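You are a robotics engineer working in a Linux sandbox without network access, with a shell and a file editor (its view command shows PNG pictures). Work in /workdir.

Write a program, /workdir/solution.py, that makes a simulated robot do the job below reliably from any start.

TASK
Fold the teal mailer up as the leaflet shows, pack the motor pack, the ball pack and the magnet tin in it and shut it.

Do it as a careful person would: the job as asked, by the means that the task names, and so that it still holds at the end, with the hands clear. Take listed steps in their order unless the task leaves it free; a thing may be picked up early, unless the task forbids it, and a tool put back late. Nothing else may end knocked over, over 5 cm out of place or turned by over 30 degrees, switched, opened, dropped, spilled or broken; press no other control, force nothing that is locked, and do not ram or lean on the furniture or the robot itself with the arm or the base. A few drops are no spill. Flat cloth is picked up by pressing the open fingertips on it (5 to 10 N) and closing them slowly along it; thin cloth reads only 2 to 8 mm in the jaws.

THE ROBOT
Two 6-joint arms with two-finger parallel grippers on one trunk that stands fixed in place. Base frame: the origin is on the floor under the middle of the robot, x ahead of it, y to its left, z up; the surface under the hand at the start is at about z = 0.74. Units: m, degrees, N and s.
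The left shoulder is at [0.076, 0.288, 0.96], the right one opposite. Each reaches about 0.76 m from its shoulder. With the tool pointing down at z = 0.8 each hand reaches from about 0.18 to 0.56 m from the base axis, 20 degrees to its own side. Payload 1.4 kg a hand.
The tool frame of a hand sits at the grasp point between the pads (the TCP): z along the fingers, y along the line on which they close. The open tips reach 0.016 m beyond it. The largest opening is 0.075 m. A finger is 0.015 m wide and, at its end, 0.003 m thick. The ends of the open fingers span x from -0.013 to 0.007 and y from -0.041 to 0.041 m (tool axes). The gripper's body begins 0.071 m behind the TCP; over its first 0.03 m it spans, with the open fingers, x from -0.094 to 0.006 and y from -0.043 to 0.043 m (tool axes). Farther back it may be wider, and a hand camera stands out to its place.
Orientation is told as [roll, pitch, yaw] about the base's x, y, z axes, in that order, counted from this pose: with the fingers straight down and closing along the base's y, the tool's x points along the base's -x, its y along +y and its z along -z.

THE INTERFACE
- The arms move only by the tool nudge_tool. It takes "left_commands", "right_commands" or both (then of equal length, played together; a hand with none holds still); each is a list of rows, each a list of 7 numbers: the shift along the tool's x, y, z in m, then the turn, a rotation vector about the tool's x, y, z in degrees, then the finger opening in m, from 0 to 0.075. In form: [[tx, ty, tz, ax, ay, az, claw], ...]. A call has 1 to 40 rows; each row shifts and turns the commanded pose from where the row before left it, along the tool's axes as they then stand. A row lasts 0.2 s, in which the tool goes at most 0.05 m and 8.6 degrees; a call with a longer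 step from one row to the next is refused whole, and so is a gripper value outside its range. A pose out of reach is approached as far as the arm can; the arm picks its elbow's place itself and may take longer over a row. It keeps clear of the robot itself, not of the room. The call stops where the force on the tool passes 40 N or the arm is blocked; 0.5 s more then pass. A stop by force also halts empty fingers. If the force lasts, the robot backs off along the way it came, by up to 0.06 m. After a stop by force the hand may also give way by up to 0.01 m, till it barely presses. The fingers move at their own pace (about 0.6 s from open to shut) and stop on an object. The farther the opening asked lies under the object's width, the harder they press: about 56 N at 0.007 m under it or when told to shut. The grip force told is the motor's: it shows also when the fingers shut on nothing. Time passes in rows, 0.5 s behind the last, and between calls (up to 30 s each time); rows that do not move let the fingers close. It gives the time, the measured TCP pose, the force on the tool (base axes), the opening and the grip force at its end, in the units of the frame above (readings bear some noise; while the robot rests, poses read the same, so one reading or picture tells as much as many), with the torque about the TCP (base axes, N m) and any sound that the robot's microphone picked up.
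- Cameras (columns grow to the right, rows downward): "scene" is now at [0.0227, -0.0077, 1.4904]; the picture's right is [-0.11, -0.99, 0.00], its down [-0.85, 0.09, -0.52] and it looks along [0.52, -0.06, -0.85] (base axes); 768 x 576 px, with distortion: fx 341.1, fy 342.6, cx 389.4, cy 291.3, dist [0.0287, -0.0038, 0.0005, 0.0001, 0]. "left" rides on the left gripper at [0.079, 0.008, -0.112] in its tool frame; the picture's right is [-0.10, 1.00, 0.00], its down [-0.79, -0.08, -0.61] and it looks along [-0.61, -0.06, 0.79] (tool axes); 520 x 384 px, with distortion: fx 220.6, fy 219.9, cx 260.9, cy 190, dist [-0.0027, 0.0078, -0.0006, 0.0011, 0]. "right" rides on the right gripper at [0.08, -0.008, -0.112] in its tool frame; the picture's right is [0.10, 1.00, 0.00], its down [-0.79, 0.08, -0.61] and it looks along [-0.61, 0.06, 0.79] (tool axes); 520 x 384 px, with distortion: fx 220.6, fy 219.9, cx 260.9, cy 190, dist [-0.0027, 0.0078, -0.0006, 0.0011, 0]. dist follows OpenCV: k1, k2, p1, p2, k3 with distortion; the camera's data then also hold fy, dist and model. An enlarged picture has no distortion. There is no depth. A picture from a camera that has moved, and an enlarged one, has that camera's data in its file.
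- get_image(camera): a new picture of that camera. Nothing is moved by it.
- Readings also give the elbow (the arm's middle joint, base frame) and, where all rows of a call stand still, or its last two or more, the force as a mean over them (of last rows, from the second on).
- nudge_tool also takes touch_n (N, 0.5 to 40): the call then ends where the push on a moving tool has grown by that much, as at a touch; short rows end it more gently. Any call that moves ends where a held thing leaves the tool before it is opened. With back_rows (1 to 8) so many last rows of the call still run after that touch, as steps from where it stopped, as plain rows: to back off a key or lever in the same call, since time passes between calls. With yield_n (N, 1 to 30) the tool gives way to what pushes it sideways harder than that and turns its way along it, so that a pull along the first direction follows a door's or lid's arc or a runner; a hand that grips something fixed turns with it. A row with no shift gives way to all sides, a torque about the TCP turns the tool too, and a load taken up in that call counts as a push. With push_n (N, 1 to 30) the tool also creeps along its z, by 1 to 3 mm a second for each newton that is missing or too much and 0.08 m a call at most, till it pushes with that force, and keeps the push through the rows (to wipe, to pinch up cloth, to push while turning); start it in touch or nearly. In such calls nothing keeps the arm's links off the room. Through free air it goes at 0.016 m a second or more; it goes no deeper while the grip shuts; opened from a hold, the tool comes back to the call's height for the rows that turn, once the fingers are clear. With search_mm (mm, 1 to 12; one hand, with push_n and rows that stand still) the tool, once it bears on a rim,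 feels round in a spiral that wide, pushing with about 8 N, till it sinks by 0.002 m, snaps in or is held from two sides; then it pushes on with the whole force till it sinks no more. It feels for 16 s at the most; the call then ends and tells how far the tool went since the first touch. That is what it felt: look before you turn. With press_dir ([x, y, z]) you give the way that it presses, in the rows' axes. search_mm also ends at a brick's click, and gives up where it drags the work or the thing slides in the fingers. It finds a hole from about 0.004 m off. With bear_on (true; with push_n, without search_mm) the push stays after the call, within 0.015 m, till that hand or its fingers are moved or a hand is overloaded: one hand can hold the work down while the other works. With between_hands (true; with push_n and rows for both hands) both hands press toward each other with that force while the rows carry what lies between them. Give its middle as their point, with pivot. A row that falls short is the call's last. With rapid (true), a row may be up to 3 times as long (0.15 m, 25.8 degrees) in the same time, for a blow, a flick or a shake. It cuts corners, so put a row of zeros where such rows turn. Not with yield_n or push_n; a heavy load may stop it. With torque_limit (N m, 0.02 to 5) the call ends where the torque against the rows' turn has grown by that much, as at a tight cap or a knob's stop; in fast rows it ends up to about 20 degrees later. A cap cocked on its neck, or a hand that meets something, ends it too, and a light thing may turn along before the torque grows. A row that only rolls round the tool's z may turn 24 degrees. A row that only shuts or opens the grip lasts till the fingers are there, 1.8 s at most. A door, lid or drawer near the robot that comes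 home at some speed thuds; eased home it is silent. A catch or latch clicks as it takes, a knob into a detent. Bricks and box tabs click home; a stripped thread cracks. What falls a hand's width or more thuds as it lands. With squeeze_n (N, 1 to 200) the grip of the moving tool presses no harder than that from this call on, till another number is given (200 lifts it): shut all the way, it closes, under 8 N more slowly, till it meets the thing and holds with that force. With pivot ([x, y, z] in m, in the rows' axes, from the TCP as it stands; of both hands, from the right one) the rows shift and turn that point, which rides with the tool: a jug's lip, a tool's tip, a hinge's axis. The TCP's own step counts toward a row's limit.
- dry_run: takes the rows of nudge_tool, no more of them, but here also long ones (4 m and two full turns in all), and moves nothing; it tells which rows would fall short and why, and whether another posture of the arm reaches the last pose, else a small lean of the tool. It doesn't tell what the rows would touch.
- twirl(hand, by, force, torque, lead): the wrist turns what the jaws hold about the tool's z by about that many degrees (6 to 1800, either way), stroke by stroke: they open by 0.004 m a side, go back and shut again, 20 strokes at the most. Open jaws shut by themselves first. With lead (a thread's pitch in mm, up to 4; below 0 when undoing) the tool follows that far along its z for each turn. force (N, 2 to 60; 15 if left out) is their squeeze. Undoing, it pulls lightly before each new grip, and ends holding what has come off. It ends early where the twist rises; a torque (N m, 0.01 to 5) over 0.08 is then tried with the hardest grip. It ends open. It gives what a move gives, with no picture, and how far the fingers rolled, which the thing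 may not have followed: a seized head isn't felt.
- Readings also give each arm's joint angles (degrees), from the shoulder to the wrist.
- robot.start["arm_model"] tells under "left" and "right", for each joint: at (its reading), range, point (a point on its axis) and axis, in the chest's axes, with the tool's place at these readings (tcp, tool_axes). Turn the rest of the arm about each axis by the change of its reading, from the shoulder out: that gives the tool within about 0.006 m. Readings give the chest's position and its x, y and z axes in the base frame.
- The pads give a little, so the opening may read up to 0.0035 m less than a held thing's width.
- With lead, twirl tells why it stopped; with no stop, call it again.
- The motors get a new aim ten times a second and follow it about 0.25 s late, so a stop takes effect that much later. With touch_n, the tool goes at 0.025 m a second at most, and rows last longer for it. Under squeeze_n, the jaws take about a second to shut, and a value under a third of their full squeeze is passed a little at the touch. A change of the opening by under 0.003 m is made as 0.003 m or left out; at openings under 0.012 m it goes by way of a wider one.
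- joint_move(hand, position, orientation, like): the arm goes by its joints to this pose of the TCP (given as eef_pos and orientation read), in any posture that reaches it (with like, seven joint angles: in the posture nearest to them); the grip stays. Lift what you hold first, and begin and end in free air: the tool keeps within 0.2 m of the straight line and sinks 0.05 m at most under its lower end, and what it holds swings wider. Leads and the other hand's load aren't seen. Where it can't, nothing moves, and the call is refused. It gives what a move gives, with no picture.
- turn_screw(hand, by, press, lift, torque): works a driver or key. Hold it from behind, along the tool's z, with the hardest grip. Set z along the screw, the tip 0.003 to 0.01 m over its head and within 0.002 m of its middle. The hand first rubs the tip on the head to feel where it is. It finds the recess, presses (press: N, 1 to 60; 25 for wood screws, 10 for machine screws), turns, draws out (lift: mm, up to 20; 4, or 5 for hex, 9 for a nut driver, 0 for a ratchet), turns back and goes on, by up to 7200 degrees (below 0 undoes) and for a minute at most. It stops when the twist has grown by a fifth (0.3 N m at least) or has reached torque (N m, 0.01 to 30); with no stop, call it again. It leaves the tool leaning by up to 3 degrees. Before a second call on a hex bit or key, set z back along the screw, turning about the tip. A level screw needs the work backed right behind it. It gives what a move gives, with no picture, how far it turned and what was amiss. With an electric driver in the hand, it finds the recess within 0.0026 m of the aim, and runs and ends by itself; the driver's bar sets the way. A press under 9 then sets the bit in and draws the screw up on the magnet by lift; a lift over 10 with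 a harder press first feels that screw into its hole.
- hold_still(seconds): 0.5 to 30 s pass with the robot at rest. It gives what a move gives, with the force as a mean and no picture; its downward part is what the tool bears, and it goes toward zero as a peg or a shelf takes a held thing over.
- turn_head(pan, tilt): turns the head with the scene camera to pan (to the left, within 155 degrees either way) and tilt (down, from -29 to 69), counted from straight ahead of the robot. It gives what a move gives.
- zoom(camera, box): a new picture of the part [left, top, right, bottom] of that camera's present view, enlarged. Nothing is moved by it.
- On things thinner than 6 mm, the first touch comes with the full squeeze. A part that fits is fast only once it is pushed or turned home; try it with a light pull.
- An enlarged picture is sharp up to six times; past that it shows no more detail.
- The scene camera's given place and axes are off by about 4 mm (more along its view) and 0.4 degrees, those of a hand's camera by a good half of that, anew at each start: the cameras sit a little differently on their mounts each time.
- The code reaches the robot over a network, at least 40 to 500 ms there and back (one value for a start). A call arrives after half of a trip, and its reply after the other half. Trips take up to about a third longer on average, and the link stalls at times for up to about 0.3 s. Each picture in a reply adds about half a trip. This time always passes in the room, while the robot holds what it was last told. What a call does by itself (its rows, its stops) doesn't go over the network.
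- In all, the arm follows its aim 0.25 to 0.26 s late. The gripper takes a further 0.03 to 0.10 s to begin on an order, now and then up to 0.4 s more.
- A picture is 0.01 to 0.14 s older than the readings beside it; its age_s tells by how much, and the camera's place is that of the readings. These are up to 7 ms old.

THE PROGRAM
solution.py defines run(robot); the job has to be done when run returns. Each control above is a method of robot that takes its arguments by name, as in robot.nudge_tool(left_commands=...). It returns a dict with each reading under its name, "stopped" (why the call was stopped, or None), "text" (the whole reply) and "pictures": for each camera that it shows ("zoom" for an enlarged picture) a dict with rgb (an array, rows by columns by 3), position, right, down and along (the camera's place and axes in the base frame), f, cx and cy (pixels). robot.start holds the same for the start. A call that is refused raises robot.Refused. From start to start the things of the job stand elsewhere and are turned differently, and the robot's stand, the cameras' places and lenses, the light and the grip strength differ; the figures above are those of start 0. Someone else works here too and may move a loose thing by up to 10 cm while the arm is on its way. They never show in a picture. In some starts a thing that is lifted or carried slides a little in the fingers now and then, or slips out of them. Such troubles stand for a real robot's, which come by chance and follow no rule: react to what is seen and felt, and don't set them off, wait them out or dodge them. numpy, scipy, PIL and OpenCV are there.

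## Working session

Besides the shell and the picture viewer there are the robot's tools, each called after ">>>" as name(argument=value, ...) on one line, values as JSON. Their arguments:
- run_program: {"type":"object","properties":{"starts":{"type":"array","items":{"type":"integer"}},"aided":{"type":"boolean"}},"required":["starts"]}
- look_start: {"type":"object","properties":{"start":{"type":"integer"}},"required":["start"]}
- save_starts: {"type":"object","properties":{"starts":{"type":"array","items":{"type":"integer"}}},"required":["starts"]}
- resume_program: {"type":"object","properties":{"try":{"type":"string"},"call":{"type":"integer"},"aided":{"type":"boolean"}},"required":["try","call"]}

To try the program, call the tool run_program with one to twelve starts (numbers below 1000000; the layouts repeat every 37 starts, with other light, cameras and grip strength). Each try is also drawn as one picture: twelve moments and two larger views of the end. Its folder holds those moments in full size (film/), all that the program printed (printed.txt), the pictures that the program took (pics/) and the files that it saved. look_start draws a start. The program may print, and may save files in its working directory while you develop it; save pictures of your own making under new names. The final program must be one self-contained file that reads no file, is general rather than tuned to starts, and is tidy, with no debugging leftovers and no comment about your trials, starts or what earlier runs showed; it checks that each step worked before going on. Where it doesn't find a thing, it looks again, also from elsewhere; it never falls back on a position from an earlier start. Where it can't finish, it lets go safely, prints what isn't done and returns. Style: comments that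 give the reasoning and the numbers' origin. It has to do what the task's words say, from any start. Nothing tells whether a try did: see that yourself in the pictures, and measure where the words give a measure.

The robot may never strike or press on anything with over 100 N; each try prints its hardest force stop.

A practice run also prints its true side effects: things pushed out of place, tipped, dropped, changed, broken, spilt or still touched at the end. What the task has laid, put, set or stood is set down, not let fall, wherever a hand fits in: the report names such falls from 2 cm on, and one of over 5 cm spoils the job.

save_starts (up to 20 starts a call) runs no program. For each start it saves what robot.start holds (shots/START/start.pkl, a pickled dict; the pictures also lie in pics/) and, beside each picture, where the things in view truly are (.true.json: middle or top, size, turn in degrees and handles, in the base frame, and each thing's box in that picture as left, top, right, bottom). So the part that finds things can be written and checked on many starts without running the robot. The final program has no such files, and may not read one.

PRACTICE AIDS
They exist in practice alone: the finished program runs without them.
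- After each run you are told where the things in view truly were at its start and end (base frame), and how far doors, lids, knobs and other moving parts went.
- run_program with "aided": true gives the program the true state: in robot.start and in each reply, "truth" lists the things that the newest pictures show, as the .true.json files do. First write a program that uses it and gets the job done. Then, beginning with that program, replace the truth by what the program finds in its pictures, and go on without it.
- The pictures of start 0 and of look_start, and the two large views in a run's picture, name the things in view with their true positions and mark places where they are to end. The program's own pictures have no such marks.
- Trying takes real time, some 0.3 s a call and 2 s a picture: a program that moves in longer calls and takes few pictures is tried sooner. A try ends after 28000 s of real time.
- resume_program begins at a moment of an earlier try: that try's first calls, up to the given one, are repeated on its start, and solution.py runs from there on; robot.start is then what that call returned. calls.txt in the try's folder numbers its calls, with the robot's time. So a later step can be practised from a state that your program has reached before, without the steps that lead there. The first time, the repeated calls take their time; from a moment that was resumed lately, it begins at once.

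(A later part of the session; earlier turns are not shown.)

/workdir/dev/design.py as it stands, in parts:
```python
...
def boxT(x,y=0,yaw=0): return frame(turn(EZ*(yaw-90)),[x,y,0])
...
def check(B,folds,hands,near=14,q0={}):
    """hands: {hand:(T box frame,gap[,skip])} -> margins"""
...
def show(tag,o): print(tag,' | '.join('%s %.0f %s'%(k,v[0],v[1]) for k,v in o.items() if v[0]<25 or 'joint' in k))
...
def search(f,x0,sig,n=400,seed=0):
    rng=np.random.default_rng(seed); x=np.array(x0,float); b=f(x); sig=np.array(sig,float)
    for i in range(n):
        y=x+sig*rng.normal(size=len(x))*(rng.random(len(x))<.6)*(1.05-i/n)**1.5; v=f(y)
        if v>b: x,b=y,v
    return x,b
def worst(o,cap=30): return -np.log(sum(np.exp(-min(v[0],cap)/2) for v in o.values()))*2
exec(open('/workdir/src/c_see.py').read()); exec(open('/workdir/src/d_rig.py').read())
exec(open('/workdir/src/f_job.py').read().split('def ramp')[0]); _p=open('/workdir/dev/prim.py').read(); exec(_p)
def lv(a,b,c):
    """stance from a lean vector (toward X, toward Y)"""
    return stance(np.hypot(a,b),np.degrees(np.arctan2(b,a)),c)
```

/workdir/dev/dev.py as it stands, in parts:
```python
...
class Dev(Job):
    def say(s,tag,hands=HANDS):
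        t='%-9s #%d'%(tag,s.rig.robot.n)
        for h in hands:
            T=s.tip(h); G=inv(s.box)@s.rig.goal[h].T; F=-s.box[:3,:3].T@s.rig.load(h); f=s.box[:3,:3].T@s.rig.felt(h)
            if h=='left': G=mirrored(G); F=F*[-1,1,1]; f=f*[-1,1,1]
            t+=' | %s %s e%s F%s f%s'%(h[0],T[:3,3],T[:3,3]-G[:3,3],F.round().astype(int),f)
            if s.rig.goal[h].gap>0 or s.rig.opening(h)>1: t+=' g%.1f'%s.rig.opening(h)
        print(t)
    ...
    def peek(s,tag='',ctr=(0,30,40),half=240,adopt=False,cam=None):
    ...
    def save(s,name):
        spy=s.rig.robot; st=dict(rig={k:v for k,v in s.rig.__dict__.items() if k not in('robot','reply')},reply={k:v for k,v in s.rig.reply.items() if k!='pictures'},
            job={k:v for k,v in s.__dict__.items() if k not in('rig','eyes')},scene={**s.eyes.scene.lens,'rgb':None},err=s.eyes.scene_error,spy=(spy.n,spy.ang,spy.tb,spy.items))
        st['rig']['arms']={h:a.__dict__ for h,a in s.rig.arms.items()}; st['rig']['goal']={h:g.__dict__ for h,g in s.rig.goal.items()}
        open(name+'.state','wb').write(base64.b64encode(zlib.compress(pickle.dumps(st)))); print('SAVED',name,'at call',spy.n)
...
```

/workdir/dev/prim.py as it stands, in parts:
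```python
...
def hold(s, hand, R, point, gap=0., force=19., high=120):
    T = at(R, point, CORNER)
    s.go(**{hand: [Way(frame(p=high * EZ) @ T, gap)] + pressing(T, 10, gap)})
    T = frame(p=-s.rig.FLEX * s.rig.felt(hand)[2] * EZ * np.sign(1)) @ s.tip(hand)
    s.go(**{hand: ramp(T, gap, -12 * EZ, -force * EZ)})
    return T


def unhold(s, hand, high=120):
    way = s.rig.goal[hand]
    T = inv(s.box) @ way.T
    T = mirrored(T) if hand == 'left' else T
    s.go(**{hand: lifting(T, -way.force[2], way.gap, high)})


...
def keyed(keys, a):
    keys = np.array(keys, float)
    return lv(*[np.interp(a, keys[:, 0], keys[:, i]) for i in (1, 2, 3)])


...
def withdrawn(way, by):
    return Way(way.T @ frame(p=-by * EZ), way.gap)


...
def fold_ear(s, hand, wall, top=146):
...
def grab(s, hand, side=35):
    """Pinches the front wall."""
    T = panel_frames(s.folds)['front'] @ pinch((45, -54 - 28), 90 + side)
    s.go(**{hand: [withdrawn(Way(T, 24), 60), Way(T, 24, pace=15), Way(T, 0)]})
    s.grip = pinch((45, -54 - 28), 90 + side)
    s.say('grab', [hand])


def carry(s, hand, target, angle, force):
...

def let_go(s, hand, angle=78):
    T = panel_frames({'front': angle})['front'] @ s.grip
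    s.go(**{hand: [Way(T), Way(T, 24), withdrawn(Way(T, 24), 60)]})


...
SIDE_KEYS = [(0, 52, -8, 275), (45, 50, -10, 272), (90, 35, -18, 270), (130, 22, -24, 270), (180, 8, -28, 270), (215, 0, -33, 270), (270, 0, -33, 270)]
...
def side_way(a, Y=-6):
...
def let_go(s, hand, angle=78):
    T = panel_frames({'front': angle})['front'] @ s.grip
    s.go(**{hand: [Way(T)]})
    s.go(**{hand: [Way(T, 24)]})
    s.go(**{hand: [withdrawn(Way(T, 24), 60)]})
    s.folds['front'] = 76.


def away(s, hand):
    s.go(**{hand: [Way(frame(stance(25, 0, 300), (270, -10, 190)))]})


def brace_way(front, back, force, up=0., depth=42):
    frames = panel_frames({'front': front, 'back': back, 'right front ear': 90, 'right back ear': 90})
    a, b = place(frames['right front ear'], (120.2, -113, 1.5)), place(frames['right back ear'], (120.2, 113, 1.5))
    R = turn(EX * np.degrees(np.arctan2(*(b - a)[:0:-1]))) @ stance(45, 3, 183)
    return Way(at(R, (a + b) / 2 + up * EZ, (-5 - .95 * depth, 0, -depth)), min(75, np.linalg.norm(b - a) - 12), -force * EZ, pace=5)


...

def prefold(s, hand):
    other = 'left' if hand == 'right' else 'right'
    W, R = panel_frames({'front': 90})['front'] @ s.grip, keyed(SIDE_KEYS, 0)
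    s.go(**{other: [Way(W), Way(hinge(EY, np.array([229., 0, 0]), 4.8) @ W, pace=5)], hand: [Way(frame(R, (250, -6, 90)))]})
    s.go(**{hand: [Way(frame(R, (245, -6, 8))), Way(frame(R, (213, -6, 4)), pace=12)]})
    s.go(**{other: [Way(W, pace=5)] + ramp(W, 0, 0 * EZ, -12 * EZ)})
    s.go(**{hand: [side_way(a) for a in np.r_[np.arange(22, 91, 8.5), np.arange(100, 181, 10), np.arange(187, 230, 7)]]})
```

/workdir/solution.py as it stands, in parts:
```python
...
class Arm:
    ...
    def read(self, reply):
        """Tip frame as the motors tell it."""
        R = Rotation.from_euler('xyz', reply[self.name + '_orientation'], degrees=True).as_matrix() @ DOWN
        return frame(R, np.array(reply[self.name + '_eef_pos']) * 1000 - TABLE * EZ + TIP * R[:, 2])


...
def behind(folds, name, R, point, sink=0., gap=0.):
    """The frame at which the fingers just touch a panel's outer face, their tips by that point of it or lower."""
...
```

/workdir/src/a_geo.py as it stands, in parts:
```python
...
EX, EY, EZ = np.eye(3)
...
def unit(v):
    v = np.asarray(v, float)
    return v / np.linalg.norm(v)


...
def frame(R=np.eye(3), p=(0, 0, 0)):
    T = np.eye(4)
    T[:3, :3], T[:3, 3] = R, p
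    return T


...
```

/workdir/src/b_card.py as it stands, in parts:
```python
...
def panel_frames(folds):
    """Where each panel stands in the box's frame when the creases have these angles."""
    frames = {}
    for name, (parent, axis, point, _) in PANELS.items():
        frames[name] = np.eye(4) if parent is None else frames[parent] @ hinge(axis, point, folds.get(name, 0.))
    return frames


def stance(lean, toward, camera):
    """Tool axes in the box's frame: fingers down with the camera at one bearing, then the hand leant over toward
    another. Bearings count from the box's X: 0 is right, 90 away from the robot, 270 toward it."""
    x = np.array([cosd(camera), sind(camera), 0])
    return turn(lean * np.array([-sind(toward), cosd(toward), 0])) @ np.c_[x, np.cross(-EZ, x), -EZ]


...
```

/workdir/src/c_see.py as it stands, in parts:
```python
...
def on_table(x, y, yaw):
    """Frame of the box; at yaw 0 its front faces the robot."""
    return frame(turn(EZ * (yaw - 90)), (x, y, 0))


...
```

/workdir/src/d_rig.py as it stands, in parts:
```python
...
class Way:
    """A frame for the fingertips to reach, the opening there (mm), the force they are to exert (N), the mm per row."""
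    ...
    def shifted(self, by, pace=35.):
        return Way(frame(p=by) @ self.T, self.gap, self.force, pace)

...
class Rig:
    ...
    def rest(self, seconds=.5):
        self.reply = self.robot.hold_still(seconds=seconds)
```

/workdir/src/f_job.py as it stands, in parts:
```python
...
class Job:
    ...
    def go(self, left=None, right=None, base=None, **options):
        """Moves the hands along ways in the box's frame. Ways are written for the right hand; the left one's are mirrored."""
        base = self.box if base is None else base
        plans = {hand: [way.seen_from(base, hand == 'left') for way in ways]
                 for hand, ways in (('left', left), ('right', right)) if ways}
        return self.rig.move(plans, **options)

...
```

>>> resume_program(try="runs/040_start19", call=89, aided=true)

```text
start 19: the program ran to its end; ended at 229 s after 23 calls; force stops 0; side effects: mailer left side is still touched; picture: runs/050_start19/film.png
truly, at the start (base frame, m): teal mailer middle [0.336, -0.001, 0.741], turned -78.0 degrees; motor pack middle [0.279, 0.287, 0.749], turned -99.0 degrees; teal mailer inside top [0.34, 0.0, 0.743], turned -78.0 degrees; ball pack middle [0.417, 0.238, 0.748], turned 21.0 degrees; magnet tin middle [0.353, -0.45, 0.748], turned -162.0 degrees; teal mailer right outer wall middle [0.363, -0.128, 0.741], turned to -0.0 degrees (shut 90.0, open 0.0); teal mailer right front ear middle [0.278, -0.135, 0.741], turned to -0.0 degrees (shut 90.0, open 0.0); teal mailer right wall top middle [0.37, -0.162, 0.741], turned to 0.0 degrees (shut 90.0, open 0.0); teal mailer right inner wall middle [0.377, -0.196, 0.741], turned to 0.0 degrees (shut 90.0, open 0.0); teal mailer front wall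 middle [0.252, -0.019, 0.741], turned to 0.0 degrees (shut 90.0, open 0.0); teal mailer right back ear middle [0.443, -0.1, 0.741], turned to 0.0 degrees (shut 90.0, open 0.0); teal mailer back wall middle [0.419, 0.017, 0.741], turned to -0.0 degrees (shut 90.0, open 0.0); teal mailer left outer wall middle [0.308, 0.126, 0.741], turned to -0.0 degrees (shut 90.0, open 0.0); teal mailer left wall top middle [0.301, 0.16, 0.741], turned to 0.0 degrees (shut 90.0, open 0.0); teal mailer left inner wall middle [0.294, 0.194, 0.741], turned to 0.0 degrees (shut 90.0, open 0.0); teal mailer left front ear middle [0.229, 0.097, 0.741], turned to -0.0 degrees (shut 90.0, open 0.0)
truly, at the end (base frame, m): teal mailer middle [0.355, 0.004, 0.741], turned -89.0 degrees; motor pack middle [0.279, 0.287, 0.749], turned -99.0 degrees; teal mailer inside top [0.359, 0.004, 0.743], turned -89.0 degrees; ball pack middle [0.435, 0.241, 0.748], turned 18.0 degrees; magnet tin middle [0.353, -0.45, 0.748], turned -162.0 degrees; teal mailer left wall top middle [0.352, 0.169, 0.741], turned to 1.2 degrees (shut 90.0, open 0.0); teal mailer left outer wall middle [0.352, 0.134, 0.741], turned to -0.1 degrees (shut 90.0, open 0.0); teal mailer left inner wall middle [0.351, 0.203, 0.742], turned to 0.6 degrees (shut 90.0, open 0.0); teal mailer left front ear middle [0.291, 0.121, 0.772], turned to -18.5 degrees (shut 90.0, open 0.0); teal mailer left back ear middle [0.415, 0.124, 0.77], turned to 0.2 degrees (shut 90.0, open 0.0); teal mailer front wall middle [0.301, 0.003, 0.773], turned to 89.9 degrees (shut 90.0, open 0.0); teal mailer right front ear middle [0.296, -0.114, 0.772], turned to -18.5 degrees (shut 90.0, open 0.0); teal mailer left lid wing middle [0.439, 0.116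, 0.852], turned to 0.2 degrees (shut 90.0, open 0.0); teal mailer back wall middle [0.418, 0.006, 0.772], turned to 73.0 degrees (shut 90.0, open 0.0); teal mailer right outer wall middle [0.358, -0.126, 0.742], turned to 0.0 degrees (shut 90.0, open 0.0); teal mailer lid middle [0.442, 0.006, 0.852], turned to 1.2 degrees (shut 90.0, open 0.0)
truly, parts that move: teal mailer right outer wall turns from 90 (shut) to 0 (open) degrees: -0 at the start, -0 to 0.1 on the way, 0 at the end; teal mailer right front ear turns from 90 (shut) to 0 (open) degrees: -0 at the start, -36.8 to -0 on the way, -18.5 at the end; teal mailer right wall top turns from 90 (shut) to 0 (open) degrees: 0 at the start, 0 to 0.3 on the way, 0.3 at the end; teal mailer right inner wall turns from 90 (shut) to 0 (open) degrees: 0 at the start, 0 to 0 on the way, 0 at the end; teal mailer front wall turns from 90 (shut) to 0 (open) degrees: 0 at the start, 0 to 150.5 on the way, 89.9 at the end; teal mailer right back ear turns from 90 (shut) to 0 (open) degrees: 0 at the start, 0 to 0.2 on the way, 0.2 at the end; teal mailer back wall turns from 90 (shut) to 0 (open) degrees: -0 at the start, -0 to 73.1 on the way, 73 at the end; teal mailer left outer wall turns from 90 (shut) to 0 (open) degrees: -0 at the start, -0.1 to 0.1 on the way, -0.1 at the end
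126       #92 | r [ 36.7 -24.8  46.2] e[ 1.7  0.3 -1.1] F[ 1  1 -3] f[ 0.3  2.9 -3.4]
  ~ box d=[ 0.  0. -0.] tilt 0 F 124 B 73 LT 1 LI 1
131 6     #95 | r [ 36.9 -20.4  42.6] e[ 1.9  0.9 -2. ] F[ 0  2 -4] f[ 1.4  2.2 -1.9]
  ~ box d=[ 0.  1. -0.] tilt 0 F 130 B 73 LID 1 LT 1 LI 1
135 9     #98 | r [ 37.4 -16.8  38.9] e[ 2.4  1.5 -3.2] F[-1  4 -5] f[ 1.7  2.3 -0.8]
  ~ box d=[ 0.  1. -0.] tilt 0 F 136 B 73 LID 1 LFE -2 LT 1 LI 1 RFE -2
139 12    #101 | r [ 37.9 -14.8  36.5] e[ 2.9  0.8 -3.1] F[ 0  2 -8] f[ 0.8  3.6 -6.7]
  ~ box d=[ 0.  1. -0.] tilt 0 F 139 B 73 LID 1 LFE -6 LT 1 LI 1 RFE -6
144 15    #104 | r [ 38.3 -12.2  33.2] e[ 3.3  0.2 -2.9] F[  2   3 -10] f[  0.    5.1 -12.8]
  ~ box d=[ 0.  1. -0.] tilt 0 F 144 B 73 LID 1 LFE -15 LT 1 LI 1 RFE -15
150 17    #107 | r [38.7 -9.6 28.5] e[ 3.7 -0.6 -3. ] F[  1   4 -14] f[ -0.3   5.2 -16.6]
  ~ box d=[ 1.  1. -0.] tilt 0 F 149 B 73 LFE -30 LT 1 LI 1 RFE -30
  ~ box d=[ 1.  1. -0.] tilt 0 F 150 B 73 LFE -37 LT 1 LI 1 RFE -37
  ~ box d=[ 1.  1. -0.] tilt 0 F 90 B 73 LID 1 LFE -18 LT 1 LI 1 RFE -18
```

```bash
cd /workdir
cat > /tmp/d.py <<'E'
exec(open('/workdir/dev/design.py').read())
def ev(x,a,X,xc=357):
    e=-np.interp(a,[135,150,155],[0,37,45]); f={'back':a,'front':76,'left back ear':e,'right back ear':e}
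    T=behind(f,'back',lv(*x),(X,108)); H={'right':(T,0)}
    o=check(boxT(xc),f,H,near=22); o['r card']=(o['r card'][0]*3,o['r card'][1]); return o
for X in (78,60):
  for a,x0 in ((66,(56,20,290)),(72,(56,20,290)),(90,(50,10,290)),(125,(30,10,300)),(152,(15,15,320))):
    x,b=search(lambda x:worst(ev(x,a,X),20)-.02*np.abs(x-np.array(x0)).sum(),x0,(8,8,20),150); show('%d %d %s'%(X,a,x),ev(x,a,X))
E
python3 /tmp/d.py
```

```text
78 66 [ 53.3  23.6 250.1] r joint 11 J4 [ 9 77 48 77 35 17] | r card 8 right wing [  6   0 -24] | r table 12 
78 72 [ 54.3  22.8 254.4] r joint 14 J4 [ 9 74 53 74 34 14] | r card 12 right wing [  6   0 -24] | r table 17 
78 90 [ 50.   20.4 288.4] r joint 22 J5 [ 12  63  66  64  37 -12] | r card 20 right wing [  6   6 -24]
78 125 [ 30.  10. 300.] r joint 43 J5 [21 44 90 44 58 -8]
78 152 [ 15.  15. 320.] r joint 34 J4 [ 29  49  83  54  70 -22]
60 66 [ 58.   24.2 261.8] r joint 11 J4 [11 80 44 77 29  7] | r card 9 lid [  6   6 -24] | r table 12 
60 72 [ 58.2  23.8 265.8] r joint 14 J4 [11 77 49 74 29  4] | r card 13 lid [  6   6 -24] | r table 19 
60 90 [ 49.7  20.6 289.5] r joint 22 J5 [ 15  63  65  62  37 -10] | r card 20 lid [  6   6 -24]
60 125 [ 30.  10. 300.] r joint 44 J5 [23 45 89 44 59 -6]
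60 152 [ 15.  15. 320.] r joint 33 J4 [ 31  51  80  55  69 -20]
```

```bash
cd /workdir && python3 - <<'E'
s=open('dev/prim.py').read()
a=s.index('def brace_way'); b=s.index('def prefold')
s=s[:a]+'''OVER_KEYS = {'front': [(70, 33, -2, 0), (110, 28, -10, -10), (150, 20, -20, -20)],
             'back': [(70, 55, 21, 270), (90, 50, 17, 285), (125, 30, 10, 300), (152, 15, 15, 320)]}


def overbend(s, wall, top=150):
    def way(a, share=1.):
        n = panel_frames({wall: a})[wall][:3, 2]
        d = unit(n - EZ * np.interp(a, [90, 125], [0, .7]))
        push = np.interp(a, [72, 126, 131, 135, 139, 144, 150], [0, 4.6, 6, 9, 12, 15, 17])
        point = (35, -108) if wall == 'front' else (np.interp(a, [70, 90], [60, 60]), 108)
        return Way(behind({wall: a}, wall, keyed(OVER_KEYS[wall], a), point), force=share * push * d / (d @ n), pace=10)
    a0 = s.folds[wall]
    start = Way(way(a0 - 10).T)
    above = Way(frame(p=60 * EZ) @ start.T) if wall == 'front' else withdrawn(start, 90)
    s.go(right=[above, start] + [way(a) for a in np.r_[np.linspace(a0, 126, 12), np.arange(128, top + 1, 2)]])
    s.rig.rest(12); s.say(wall, ['right']); s.peek(half=170)
    end = Way(way(78, 0).T)
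    s.go(right=[way(a, .7 * min(1, (a - 88) / 40)) for a in np.linspace(top - 3, 88, 14)] + [end, Way(frame(p=60 * EZ) @ end.T) if wall == 'front' else withdrawn(end, 90)])
    s.peek(half=170, adopt=True)


'''+s[b:]
s=s.replace("def let_go(s, hand, angle=78):","def let_go(s, hand, angle=89):").replace("s.folds['front'] = 76.","s.folds['front'] = 89.")
open('dev/prim.py','w').write(s)
E
cat > dev/x11.py <<'E'
def main(s):
    hold(s,'left',stance(35,0,0),(180,10,3),20)
    s.go(right=[Way(frame(stance(35,10,320),(200,60,190)))])
    overbend(s,'back'); s.go(right=[Way(frame(stance(35,0,320),(190,0,170)))]); overbend(s,'front'); unhold(s,'left'); away(s,'right'); s.peek(adopt=True); s.save('walls')
    grab(s,'left'); carry(s,'left',on_table(385,0,0),90,12); s.peek(adopt=True)
    for wall in ('front','back'): fold_ear(s,'right',wall)
    s.peek(adopt=True); s.save('ears')
    prefold(s,'right'); s.say('229'); s.peek(half=170); s.save('str')
    for a in (245,260,270):
        s.go(right=[side_way(a)],squeeze_n=12); s.say(str(a),['right']); s.peek(half=170)
    w=side_way(270); s.go(right=[Way(w.T,0,-8*EZ)],squeeze_n=20); s.say('squeeze',['right']); s.peek(half=170)
    s.save('sq')
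E
./mk x11 runs/040_start19/b2.state && python3 dev/dry.py 2>&1 | grep -v '^ ' | cut -c1-200
```

```text
UNREACH right [ 468.7 -133.1   92.7] (array([  2.9,  85.2,  17.3,  87. ,  31.8, -10.2]), np.float64(66.44021278399117))
Traceback (most recent call last):
Trouble: the right hand cannot reach [ 469. -133.   93.]

dry done
```

```bash
cd /workdir && cat > /tmp/d.py <<'E'
exec(open('/workdir/dev/design.py').read())
for xc in (357,380):
 for key in ((55,21,270),(55,16,270),(58,14,270),(60,14,280),(58,14,255)):
  t=''
  f={'back':72,'front':76}
  T=behind({'back':63},'back',lv(*key),(65,108))
  for sh in ((0,0,0),(50,0,10),(100,0,25)):
    o=check(boxT(xc),f,{'right':(frame(p=sh)@T,0)},near=0); t+=' J%.0f card %.0f tab %.0f |'%(o['r joint'][0],o['r card'][0],o['r table'][0])
  T=behind(f,'back',lv(*key),(65,108)); o=check(boxT(xc),f,{'right':(T,0)},near=40)
  print(xc,key,t,o['r card'])
E
python3 /tmp/d.py
```

```text
357 (55, 21, 270)  J17 card 8 tab 28 | J8 card 6 tab 38 | J-14 card 38 tab 53 | (np.float64(4.6560829836792434), 'right wing [ 15   0 -96]')
357 (55, 16, 270)  J18 card 7 tab 36 | J19 card 7 tab 46 | J9 card 38 tab 61 | (np.float64(0.0), 'right wing [  6  43 -96]')
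357 (58, 14, 270)  J15 card 7 tab 34 | J17 card 7 tab 44 | J12 card 37 tab 59 | (np.float64(0.0), 'right wing [  6  14 -44]')
357 (60, 14, 280)  J13 card 0 tab 44 | J14 card 8 tab 54 | J10 card 37 tab 69 | (np.float64(0.0), 'right wing [  6  14 -44]')
357 (58, 14, 255)  J16 card 7 tab 18 | J17 card 7 tab 28 | J12 card 37 tab 43 | (np.float64(1.814610949930021), 'right wing [  6   0 -44]')
380 (55, 21, 270)  J5 card 8 tab 28 | J-26 card 6 tab 38 | J-51 card 38 tab 53 | (np.float64(4.6560829836792434), 'right wing [ 15   0 -96]')
380 (55, 16, 270)  J18 card 7 tab 36 | J13 card 7 tab 46 | J0 card 38 tab 61 | (np.float64(0.0), 'right wing [  6  43 -96]')
380 (58, 14, 270)  J15 card 7 tab 34 | J17 card 7 tab 44 | J4 card 37 tab 59 | (np.float64(0.0), 'right wing [  6  14 -44]')
380 (60, 14, 280)  J14 card 0 tab 44 | J15 card 8 tab 54 | J2 card 37 tab 69 | (np.float64(0.0), 'right wing [  6  14 -44]')
380 (58, 14, 255)  J16 card 7 tab 18 | J17 card 7 tab 28 | J5 card 37 tab 43 | (np.float64(1.814610949930021), 'right wing [  6   0 -44]')
```

```bash
cd /workdir && python3 - <<'E'
s=open('dev/prim.py').read()
s=s.replace("'back': [(70, 55, 21, 270)","'back': [(62, 57, 15, 268), (72, 55, 19, 270)")
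s=s.replace("above = Way(frame(p=60 * EZ) @ start.T) if wall == 'front' else withdrawn(start, 90)","aside = frame(p=(0, 0, 60) if wall == 'front' else (92, -3, 15))\n    above = Way(aside @ start.T)")
s=s.replace("Way(frame(p=60 * EZ) @ end.T) if wall == 'front' else withdrawn(end, 90)","Way(aside @ end.T)")
open('dev/prim.py','w').write(s)
E
sed -i 's/stance(35,10,320),(200,60,190)/stance(45,5,290),(200,40,150)/' dev/x11.py; ./mk x11 runs/040_start19/b2.state && python3 dev/dry.py 2>&1 | grep -v '^ ' | cut -c1-200
```

```text
dry done
```

>>> resume_program(try="runs/040_start19", call=89, aided=true)

```text
start 19: the program ran to its end; ended at 313 s after 46 calls; force stops 0; side effects: mailer front is still touched; mailer right side is still touched; mailer right inner is still touched; picture: runs/051_start19/film.png
truly, at the start (base frame, m): teal mailer middle [0.336, -0.001, 0.741], turned -78.0 degrees; motor pack middle [0.279, 0.287, 0.749], turned -99.0 degrees; teal mailer inside top [0.34, 0.0, 0.743], turned -78.0 degrees; ball pack middle [0.417, 0.238, 0.748], turned 21.0 degrees; magnet tin middle [0.353, -0.45, 0.748], turned -162.0 degrees; teal mailer right outer wall middle [0.363, -0.128, 0.741], turned to -0.0 degrees (shut 90.0, open 0.0); teal mailer right front ear middle [0.278, -0.135, 0.741], turned to -0.0 degrees (shut 90.0, open 0.0); teal mailer right wall top middle [0.37, -0.162, 0.741], turned to 0.0 degrees (shut 90.0, open 0.0); teal mailer right inner wall middle [0.377, -0.196, 0.741], turned to 0.0 degrees (shut 90.0, open 0.0); teal mailer front wall middle [0.252, -0.019, 0.741], turned to 0.0 degrees (shut 90.0, open 0.0); teal mailer right back ear middle [0.443, -0.1, 0.741], turned to 0.0 degrees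 (shut 90.0, open 0.0); teal mailer back wall middle [0.419, 0.017, 0.741], turned to -0.0 degrees (shut 90.0, open 0.0); teal mailer left outer wall middle [0.308, 0.126, 0.741], turned to -0.0 degrees (shut 90.0, open 0.0); teal mailer left wall top middle [0.301, 0.16, 0.741], turned to 0.0 degrees (shut 90.0, open 0.0); teal mailer left inner wall middle [0.294, 0.194, 0.741], turned to 0.0 degrees (shut 90.0, open 0.0); teal mailer left front ear middle [0.229, 0.097, 0.741], turned to -0.0 degrees (shut 90.0, open 0.0)
truly, at the end (base frame, m): teal mailer middle [0.383, 0.009, 0.741], turned -89.0 degrees; motor pack middle [0.279, 0.287, 0.749], turned -99.0 degrees; teal mailer inside top [0.387, 0.009, 0.743], turned -89.0 degrees; ball pack middle [0.461, 0.248, 0.748], turned 20.0 degrees; magnet tin middle [0.353, -0.45, 0.748], turned -162.0 degrees; teal mailer right inner wall middle [0.385, -0.072, 0.781], turned to 110.3 degrees (shut 90.0, open 0.0); teal mailer right outer wall middle [0.386, -0.09, 0.773], turned to 89.2 degrees (shut 90.0, open 0.0); teal mailer right front ear middle [0.355, -0.087, 0.772], turned to 89.4 degrees (shut 90.0, open 0.0); teal mailer right wall top middle [0.386, -0.088, 0.807], turned to 44.6 degrees (shut 90.0, open 0.0); teal mailer front wall middle [0.329, 0.007, 0.773], turned to 90.2 degrees (shut 90.0, open 0.0); teal mailer left front ear middle [0.318, 0.124, 0.772], turned to -21.7 degrees (shut 90.0, open 0.0); teal mailer left outer wall middle [0.38, 0.139, 0.742], turned to 0.3 degrees (shut 90.0, open 0.0); teal mailer back wall middle [0.45, 0.01, 0.77], turned to 65.2 degrees (shut 90.0, open 0.0); teal mailer left wall top middle [0.379, 0.173, 0.742], turned to 0.0 degrees (shut 90.0, open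 0.0); teal mailer right lid wing middle [0.489, -0.099, 0.846], turned to -0.1 degrees (shut 90.0, open 0.0); teal mailer left back ear middle [0.447, 0.129, 0.769], turned to 0.1 degrees (shut 90.0, open 0.0)
truly, parts that move: teal mailer right outer wall turns from 90 (shut) to 0 (open) degrees: -0 at the start, -0.2 to 89.6 on the way, 89.2 at the end; teal mailer right front ear turns from 90 (shut) to 0 (open) degrees: -0 at the start, -42.7 to 146.7 on the way, 89.4 at the end; teal mailer right wall top turns from 90 (shut) to 0 (open) degrees: 0 at the start, 0 to 55.6 on the way, 44.6 at the end; teal mailer right inner wall turns from 90 (shut) to 0 (open) degrees: 0 at the start, 0 to 110.3 on the way, 110.3 at the end; teal mailer front wall turns from 90 (shut) to 0 (open) degrees: 0 at the start, 0 to 152 on the way, 90.2 at the end; teal mailer right back ear turns from 90 (shut) to 0 (open) degrees: 0 at the start, 0 to 148.2 on the way, 89.1 at the end; teal mailer back wall turns from 90 (shut) to 0 (open) degrees: -0 at the start, -0 to 114.3 on the way, 65.2 at the end; teal mailer left outer wall turns from 90 (shut) to 0 (open) degrees: -0 at the start, -0 to 2.4 on the way, 0.3 at the end
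back      #94 | r [69.9 11.9 18.2] e[  9.9   2.8 -13.6] F[ 1 -5 -3] f[-0.5 -3.7 -2.6]
  ~ box d=[ -1.5 -28.   -9. ] tilt 0 B 114 LID -1 LW -1 LT -1 LI 1
  ~ box d=[ -2.5 -29.   -9. ] tilt 0 LW -1 LT -1 LI 1
front     #100 | r [39.5 -9.  26.9] e[ 4.5 -0.  -4.6] F[  2   5 -11] f[  1.7   3.6 -10.8]
  ~ box d=[ 1.   0.1 -0. ] tilt 0 F 152 B 73 LFE -43 LT -1 LI 1 RFE -43
  ~ box d=[ 1.   0.1 -0. ] tilt 0 F 91 B 73 LFE -22 LW -1 LT -1 LI 1 RFE -22
  ~ box d=[ 0.  0. -0.] tilt 0 B 73 TK 1 LFE -22 LW -1 LT -1 LI 1
SAVED walls at call 106
grab      #107 | l [ 43.9 -52.7  30.8] e[-1.1  0.9  1.3] F[-1  0 -1] f[-1.2  0.6 -2.8] g2.2
carry     #110 | l [ 45.9 -55.9  28.3] e[ 0.9 -1.9 -1.2] F[ -3   4 -19] f[ -1.    0.8 -13.7] g2.2
  ~ box d=[-0.1 -1.6  0.2] tilt 0 F 91 B 70 LFE -22 LW -1 LI 1 RFE -22
by        #112 | r [120.4 -92.   21.7] e[0.1 1.  1.7] F[-1  1 -3] f[-8.3  1.8 -8. ]
ear       #113 | r [ 67.2 -28.2  20.7] e[-0.5 -1.9  1.5] F[-1 -1  1] f[-2.3 -1.2 -2.1]
  ~ box d=[ 0.  0. -0.] tilt 0 F 91 B 70 LFE -22 RFE 147
by        #117 | r [133.3  78.8  12. ] e[0.3 0.7 0.2] F[-1 -4  1] f[-0.4  0.1 -0.3]
ear       #118 | r [67.2 41.  26.7] e[ 1.5  3.8 -0.1] F[-3  0 -2] f[-3.7  2.5 -0.1]
  ~ box d=[ 0.  1. -0.] tilt 0 F 91 B 67 LFE -22 LO 0 RFE 87 RBE 148 RW 2
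  ~ box d=[ 0.  1. -0.] tilt 0 F 91 B 65 LFE -22 LO 0 RFE 87 RBE 88
SAVED ears at call 122
229       #126 | l [ 46.3 -55.2  28.1] e[ 1.3 -1.2 -1.4] F[ -6   2 -19] f[ -1.    0.4 -13.6] g2.2 | r [80.4 -4.6 38.7] e[-0.5  1.4  1.9] F[ 1  0 -6] f[-1.1  2.  -6. ] g37.8
  ~ box d=[-2.  0. -0.] tilt 0 F 90 B 65 LFE -22 RFE 89 RBE 91 RO 89 RT 55 RI 84
SAVED str at call 127
245       #128 | r [84.1 -3.2 32.8] e[-1.7  2.8  3.9] F[ -1   5 -16] f[-1.5  3.4 -9.1] g30.2
  ~ box d=[-2.  0. -0.] tilt 0 F 90 B 65 LFE -22 RFE 90 RBE 91 RO 90 RT 50 RI 100
260       #130 | r [85.9 -1.7 29.9] e[-5.3  4.3  5.7] F[ -1   6 -16] f[ -1.    4.8 -11.4] g28.6
  ~ box d=[-2.  0. -0.] tilt 0 F 90 B 65 LFE -22 RFE 89 RBE 89 RO 89 RT 47 RI 106
270       #132 | r [86.4 -1.5 29.4] e[-8.5  4.5  6.7] F[  1   7 -17] f[ -1.    5.1 -12.6] g27.8
  ~ box d=[-2.  0. -0.] tilt 0 F 90 B 65 LFE -22 RFE 89 RBE 89 RO 89 RT 46 RI 108
squeeze   #134 | r [87.1 -2.5 27.5] e[-7.9  3.5  4.8] F[  1   8 -22] f[ -0.5   4.8 -19.3] g26.7
  ~ box d=[-2.  0. -0.] tilt 0 F 90 B 65 LFE -22 RFE 89 RBE 89 RO 89 RT 45 RI 110
SAVED sq at call 135
```

```bash
cd /workdir && sed -n '/^def main/,$p' runs/040_start19/solution.py | cut -c1-260; cat runs/040_start19/printed.txt | head -12 | cut -c1-220; cat runs/039_start19/printed.txt | head -8 | cut -c1-200
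```

```text
def main(s):
    TH=hold(s,'left',stance(35,0,0),(192,30,3),20)
    def way(a,f):
        folds={'back':a,'lid':5*f}
        up=np.clip((a-50)/40,0,1)
        return Way(behind(folds,'tuck',keyed([(45,52,-14,0),(80,45,-8,0),(125,40,15,0)],a),(10,278-22*up),22*(1-up)),force=f*panel_frames(folds)['tuck'][:3,2],pace=25)
    a0=s.folds['back']; start=way(a0,0).shifted(12*EY)
    s.go(right=[start.shifted(35*EZ-40*EY),start.shifted(35*EZ),start]); s.say('by',['right'])
    s.go(right=[way(a,min(1.3,(a-a0)/20)) for a in np.linspace(a0,130,16)]); s.rig.rest(12); s.say('130'); s.peek()
    s.go(right=[way(a,0) for a in np.linspace(125,62,10)]+[way(62,0).shifted(50*EZ)]); unhold(s,'left'); s.go(right=[Way(frame(stance(20,0,0),(260,0,260)))]); s.peek(adopt=True)
    s.save('b2')
    TH=hold(s,'left',stance(30,0,0),(40,0,3),30)
    for wall in ('front','back'):
        fold_ear(s,'right',wall); s.peek(adopt=True)
    s.save('re')
by        #82 | r [  8.3 252.2 123.2] e[-1.7  7.9  5.7] F[-2  8 -1] f[ 0.7 -1.8  0.1]
130       #84 | l [188.4  29.2   2.8] e[ 0.8 -0.8 -2.3] F[ -2   0 -22] f[ -0.2  -0.1 -18.9] g20.0 | r [ 12.4 -82.3 148.7] e[ 2.4  1.2 -0.7] F[ 1 -3  0] f[-1.2 -0.9 -1.8]
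  ~ box d=[-0.1 -3.  -1. ] tilt 0 F 75 B 129 LID 7 TK 2 LT -1 LI 1
  ~ box d=[-0.1 -3.  -1. ] tilt 0 F 75 B 73 LID 1 TK 2 LT -1 LI 1
SAVED b2 at call 89
   !! 92 right hand out of reach, approached as far as the arm can: row 17 (row 17: the arm would meet the robot's body; short by 0.007 m and 3.0 degrees)
by        #92 | r [ 201.9 -109.7   69.2] e[0. 0. 0.] F[-1  0 -2] f[0. 0. 0.]
   !! 93 right hand out of reach, approached as far as the arm can: row 2 (row 2: the arm would meet the robot's body; short by 0.009 m and 0.0 degrees)
ear       #93 | r [ 191.3 -102.7   61.3] e[0. 0. 0.] F[ 0  1 -3] f[0. 0. 0.]
  ~ box d=[ 0.  0. -0.] tilt 0 F 75 B 73 LID 1 LT -1
   !! 96 stopped in row 14 (left hand): the force on the tool passed its limit at 40 N (the readings are from after the stop); the commanded pose is now the measured one
  ~ box d=[-10.9   8.2   3. ] tilt 0 F 89 B 70 LID 1 LT -1 RFE 36 RT 1
  ~ box d=[  0.5 -18.5   0.2] tilt 0 F 89 B 44
128       #76 | r [ 47.1 -37.9  21.7] e[ 2.1 -1.1 -1.9] F[ 0  2 -6] f[-0.8 -0.1 -6.4] g2.2
  ~ box d=[ 0.1 -1.5  1.2] tilt 0 F 128 B 44
  ~ box d=[1.2 1.4 0.2] tilt 0 F 76 B 44
SAVED f at call 79
Traceback (most recent call last):
  File "solution.py", line 703, in run
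    try: main(Dev.load(spy,STATE) if STATE else Dev(spy))
```

```bash
cd /workdir && python3 - <<'E'
s=open('dev/prim.py').read()
a=s.index('OVER_KEYS'); b=s.index('def prefold')
s=s[:a]+'''WALL_KEYS = {'front': [(70, 33, -2, 0), (110, 28, -10, -10), (150, 20, -20, -20)],
             'back': [(45, 52, -14, 0), (80, 45, -8, 0), (122, 38, 15, 0), (130, 33, 16, -5), (152, 20, 14, -15)]}


def wall_way(wall, a, r, torque, sink=0., drag=0.):
    """Pushes a wall, or the lid that goes on from it, r mm from its crease with that torque (N mm)."""
    push = torque / r
    folds = {wall: a, 'lid': push * max(r - 63, 0) / 23}
    name = wall if r < 63 else 'lid' if r < 168 else 'tuck'
    point = (35, -54 - r) if wall == 'front' else (15, 54 + r)
    n = panel_frames(folds)[name][:3, 2]
    d = unit(n - drag * EZ)
    return Way(behind(folds, name, keyed(WALL_KEYS[wall], a), point, sink), force=push * d / (d @ n), pace=20)


def overbend(s, wall, top=150):
    torque = lambda a: np.interp(a, [128, 135, 140, 150], [280, 480, 630, 800])
    s.go(right=[wall_way(wall, a, 54, torque(a), drag=.7) for a in np.arange(130, top + 1, 2)])
    s.rig.rest(12); s.say(wall, ['right']); s.peek(half=170)


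def fold_back(s):
    a0 = s.folds['back']
    up = lambda a: np.clip((a - 50) / 40, 0, 1)
    way = lambda a, torque: wall_way('back', a, 224 - 22 * up(a), torque, 22 * (1 - up(a)))
    start = way(a0, 0).shifted(12 * EY)
    s.go(right=[start.shifted(35 * EZ - 40 * EY), start.shifted(35 * EZ), start] + [way(a, min(280, 10 * (a - a0))) for a in np.linspace(a0, 122, 15)])
    s.rig.rest(4); s.say('122', ['right']); s.peek()
    s.go(right=[wall_way('back', a, r, 260, drag=.6) for a, r in zip(np.linspace(122, 128, 15), np.linspace(202, 54, 15))]); s.say('slid', ['right']); s.peek()
    overbend(s, 'back')
    s.go(right=[wall_way('back', a, r, t) for a, r, t in zip(np.linspace(146, 122, 12), np.linspace(54, 200, 12), np.interp(np.arange(12), [0, 3, 11], [400, 150, 0]))]
         + [wall_way('back', a, 200, 0) for a in np.linspace(115, 80, 6)] + [wall_way('back', 80, 200, 0).shifted(50 * EZ + 30 * EX)])
    s.peek(adopt=True)


def press_front(s):
    a0 = s.folds['front']
    start = wall_way('front', a0 - 10, 54, 0)
    s.go(right=[start.shifted(60 * EZ), start] + [wall_way('front', a, 54, 4.6 * (a - a0), drag=np.interp(a, [80, 110], [0, .7])) for a in np.linspace(a0, 126, 12)])
    overbend(s, 'front')
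    s.go(right=[wall_way('front', a, 54, 3 * max(a - 90, 0)) for a in np.linspace(146, 78, 14)] + [wall_way('front', 78, 54, 0).shifted(60 * EZ)])
    s.peek(adopt=True)


'''+s[b:]
open('dev/prim.py','w').write(s)
E
cat > dev/x11.py <<'E'
def main(s):
    hold(s,'left',stance(35,0,0),(192,30,3),20)
    fold_back(s); s.go(right=[Way(frame(stance(35,0,0),(150,-30,200)))]); press_front(s); unhold(s,'left'); away(s,'right'); s.peek(adopt=True); s.save('walls')
    grab(s,'left'); carry(s,'left',on_table(385,0,0),90,12); s.peek(adopt=True)
    for wall in ('front','back'): fold_ear(s,'right',wall)
    s.peek(adopt=True); s.save('ears')
    prefold(s,'right'); s.say('229'); s.peek(half=170); s.save('str')
    for a in (245,260,270):
        s.go(right=[side_way(a)],squeeze_n=12); s.say(str(a),['right']); s.peek(half=170)
    w=side_way(270); s.go(right=[Way(w.T,0,-8*EZ)],squeeze_n=20); s.say('squeeze',['right']); s.peek(half=170)
    s.save('sq')
E
./mk x11 runs/039_start19/f.state && python3 dev/dry.py 2>&1 | grep -v '^ ' | cut -c1-200
```

```text
dry done
```

>>> resume_program(try="runs/039_start19", call=79, aided=true)

```text
start 19: the program ran to its end; ended at 288 s after 51 calls; force stops 0; side effects: mailer front is still touched; mailer right side is still touched; mailer right inner is still touched; picture: runs/052_start19/film.png
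truly, at the start (base frame, m): teal mailer middle [0.336, -0.001, 0.741], turned -78.0 degrees; motor pack middle [0.279, 0.287, 0.749], turned -99.0 degrees; teal mailer inside top [0.34, 0.0, 0.743], turned -78.0 degrees; ball pack middle [0.417, 0.238, 0.748], turned 21.0 degrees; magnet tin middle [0.353, -0.45, 0.748], turned -162.0 degrees; teal mailer right outer wall middle [0.363, -0.128, 0.741], turned to -0.0 degrees (shut 90.0, open 0.0); teal mailer right front ear middle [0.278, -0.135, 0.741], turned to -0.0 degrees (shut 90.0, open 0.0); teal mailer right wall top middle [0.37, -0.162, 0.741], turned to 0.0 degrees (shut 90.0, open 0.0); teal mailer right inner wall middle [0.377, -0.196, 0.741], turned to 0.0 degrees (shut 90.0, open 0.0); teal mailer front wall middle [0.252, -0.019, 0.741], turned to 0.0 degrees (shut 90.0, open 0.0); teal mailer right back ear middle [0.443, -0.1, 0.741], turned to 0.0 degrees (shut 90.0, open 0.0); teal mailer back wall middle [0.419, 0.017, 0.741], turned to -0.0 degrees (shut 90.0, open 0.0); teal mailer left outer wall middle [0.308, 0.126, 0.741], turned to -0.0 degrees (shut 90.0, open 0.0); teal mailer left wall top middle [0.301, 0.16, 0.741], turned to 0.0 degrees (shut 90.0, open 0.0); teal mailer left inner wall middle [0.294, 0.194, 0.741], turned to 0.0 degrees (shut 90.0, open 0.0); teal mailer left front ear middle [0.229, 0.097, 0.741], turned to -0.0 degrees (shut 90.0, open 0.0)
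truly, at the end (base frame, m): teal mailer middle [0.385, 0.005, 0.741], turned -89.0 degrees; motor pack middle [0.279, 0.287, 0.749], turned -99.0 degrees; teal mailer inside top [0.389, 0.005, 0.743], turned -89.0 degrees; ball pack middle [0.462, 0.246, 0.748], turned 22.0 degrees; teal mailer right inner wall middle [0.387, -0.078, 0.775], turned to 79.4 degrees (shut 90.0, open 0.0); teal mailer right outer wall middle [0.387, -0.093, 0.773], turned to 90.4 degrees (shut 90.0, open 0.0); teal mailer right front ear middle [0.357, -0.091, 0.772], turned to 90.0 degrees (shut 90.0, open 0.0); teal mailer right wall top middle [0.387, -0.089, 0.805], turned to 84.9 degrees (shut 90.0, open 0.0); teal mailer right back ear middle [0.421, -0.089, 0.774], turned to 90.1 degrees (shut 90.0, open 0.0); teal mailer front wall middle [0.331, 0.004, 0.773], turned to 90.1 degrees (shut 90.0, open 0.0); teal mailer left front ear middle [0.322, 0.121, 0.772], turned to -14.6 degrees (shut 90.0, open 0.0); teal mailer left outer wall middle [0.382, 0.135, 0.742], turned to 0.3 degrees (shut 90.0, open 0.0); teal mailer right lid wing middle [0.453, -0.104, 0.857], turned to 1.4 degrees (shut 90.0, open 0.0); teal mailer back wall middle [0.442, 0.006, 0.773], turned to 83.6 degrees (shut 90.0, open 0.0); teal mailer left wall top middle [0.381, 0.17, 0.742], turned to 0.3 degrees (shut 90.0, open 0.0); teal mailer left back ear middle [0.45, 0.123, 0.77], turned to -26.1 degrees (shut 90.0, open 0.0)
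truly, parts that move: teal mailer right outer wall turns from 90 (shut) to 0 (open) degrees: -0 at the start, -0 to 90.4 on the way, 90.4 at the end; teal mailer right front ear turns from 90 (shut) to 0 (open) degrees: -0 at the start, -30.8 to 150.3 on the way, 90 at the end; teal mailer right wall top turns from 90 (shut) to 0 (open) degrees: 0 at the start, 0 to 88.5 on the way, 84.9 at the end; teal mailer right inner wall turns from 90 (shut) to 0 (open) degrees: 0 at the start, 0 to 79.4 on the way, 79.4 at the end; teal mailer front wall turns from 90 (shut) to 0 (open) degrees: 0 at the start, 0 to 149.1 on the way, 90.1 at the end; teal mailer right back ear turns from 90 (shut) to 0 (open) degrees: 0 at the start, -53.3 to 149.6 on the way, 90.1 at the end; teal mailer back wall turns from 90 (shut) to 0 (open) degrees: -0 at the start, -0 to 154.7 on the way, 83.6 at the end; teal mailer left outer wall turns from 90 (shut) to 0 (open) degrees: -0 at the start, -0.1 to 1.9 on the way, 0.3 at the end
 -9] f[  0.8  -1.8 -10.5]
  ~ box d=[-0.1 -3.  -1. ] tilt 0 F 70 B 155 LID -1 LBE -53 LT -1 LI 1 RBE -53
  ~ box d=[-0.2 -5.  -2. ] tilt 0 F 70 B 93 LID 2 TK 1 LBE -28 LT -1 LI 1 RBE -28
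front     #95 | r [37.3 -9.5 29.2] e[ 2.3 -0.5 -2.3] F[  0   4 -12] f[ -0.7   4.5 -14.6]
  ~ box d=[ 0.  0. -0.] tilt 0 F 149 B 93 LID 2 LFE -31 LBE -28 LT -1 LI 1 RFE -31 RBE -28
  ~ box d=[ 0.  0. -0.] tilt 0 F 89 B 93 LID 2 TK 1 LFE -15 LBE -28 LT -1 LI 1 RFE -15
  ~ box d=[ 1.  0. -0.] tilt 0 B 93 LID 2 TK 1 LFE -15 LBE -28 LT -1 LI 1
SAVED walls at call 101
grab      #102 | l [ 45.5 -54.7  29. ] e[ 0.5 -0.2 -0.5] F[-1  0 -1] f[0.8 0.3 1.6] g2.2
carry     #105 | l [ 45.8 -54.2  27.3] e[ 0.8 -0.2 -2.2] F[  2   1 -14] f[  0.4  -0.2 -10.1] g2.2
  ~ box d=[ 2.9 -0.6  0.2] tilt 0 F 90 B 91 LID 1 TK 1 LFE -15 LBE -28 LT -1 LI 1 RFE -15
by        #107 | r [124.4 -87.6  21.5] e[-1.3 -0.5  2.1] F[-1  0 -2] f[-4.8  0.7 -4.8]
ear       #108 | r [ 67.3 -29.9  19.4] e[-0.4 -3.3 -0.2] F[-1 -2  0] f[ 0.1 -1.2  1. ]
  ~ box d=[-1.  1. -0.] tilt 0 F 90 B 85 LFE -15 LBE -28 LT -1 RFE 150 RBE -28 RW -2
by        #112 | r [117.7  96.3  17.3] e[0.5 1.6 1.5] F[ 0 -1 -1] f[-1.8  0.1 -1. ]
ear       #113 | r [66.3 35.3 23.9] e[0.1 4.7 2.1] F[-2  1 -3] f[-1.8  1.5  0.2]
  ~ box d=[-1.  1. -0.] tilt 0 F 90 B 82 LID 1 LFE -15 LT -0 RFE 89 RBE 149 RW 2
  ~ box d=[-1.  1. -0.] tilt 0 F 90 B 82 LFE -15 LBE -28 LT -0 RFE 89 RBE 89 RW 2
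SAVED ears at call 117
229       #121 | l [ 46.6 -54.4  27. ] e[ 1.6 -0.4 -2.5] F[ -2   0 -12] f[  0.3   0.2 -10.1] g2.2 | r [81.  -6.1 39. ] e[ 0.1 -0.1  2.2] F[ 0  1 -6] f[-1.4  4.  -9.8] g37.5
  ~ box d=[ 0.  1. -0.] tilt 0 F 90 B 83 LID 1 LFE -15 LBE -26 RFE 90 RBE 94 RW 1 RO 90 RI 49
SAVED str at call 122
245       #123 | r [86.3 -4.1 31.5] e[0.4 1.9 2.6] F[ 1 -2 -2] f[-1.7  2.2 -6.9] g27.0
  ~ box d=[ 0.  1. -0.] tilt 0 F 90 B 84 LFE -15 LBE -26 RFE 90 RBE 93 RW 1 RO 90 RT 88 RI 67
260       #125 | r [89.6 -3.4 28.6] e[-1.6  2.6  4.4] F[  2   3 -11] f[ -2.6   4.3 -10. ] g20.8
  ~ box d=[ 0.  1. -0.] tilt 0 F 90 B 84 LFE -15 LBE -26 RFE 90 RBE 93 RW 1 RO 90 RT 88 RI 76
270       #127 | r [90.3 -3.2 28.5] e[-4.7  2.8  5.8] F[  1   3 -11] f[ -2.5   6.3 -13.8] g20.8
  ~ box d=[ 0.  1. -0.] tilt 0 F 90 B 84 LFE -15 LBE -26 RFE 90 RBE 93 RW 1 RO 90 RT 87 RI 76
squeeze   #129 | r [90.8 -4.4 26.8] e[-4.1  1.6  4.1] F[ -4   9 -25] f[ -2.2   6.  -20.6] g19.7
  ~ box d=[ 0.  1. -0.] tilt 0 F 90 B 84 LFE -15 LBE -26 RFE 90 RBE 90 RW 1 RO 90 RT 85 RI 79
SAVED sq at call 130
```

```bash
cd /workdir
cat > dev/x12.py <<'E'
def main(s):
    R=keyed(SIDE_KEYS,270)
    def w(gap,z,F=0): return Way(frame(R,(99.8-gap/2,-6,z)),gap,(0,0,F),pace=6)
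    s.go(right=[w(37,30),w(33,22),w(31,14)]); s.say('low',['right']); s.peek(half=170)
    s.go(right=[w(24,13)]); s.say('24',['right']); s.peek(half=170)
    s.go(right=[Way(w(12,14).T,0)]); s.say('shut',['right']); s.rig.rest(2); s.say('shut',['right']); s.peek(half=170)
    s.go(right=[Way(w(10,14).T,0,-10*EZ)]); s.say('down',['right']); s.peek(half=170)
    s.go(right=[Way(w(10,14).T,0)]); s.go(right=[Way(w(10,14).T,26)]); s.peek(half=170)
    s.save('side')
E
./mk x12 runs/052_start19/str.state && python3 dev/dry.py 2>&1 | grep -v '^ ' | cut -c1-200
```

```text
dry done
```

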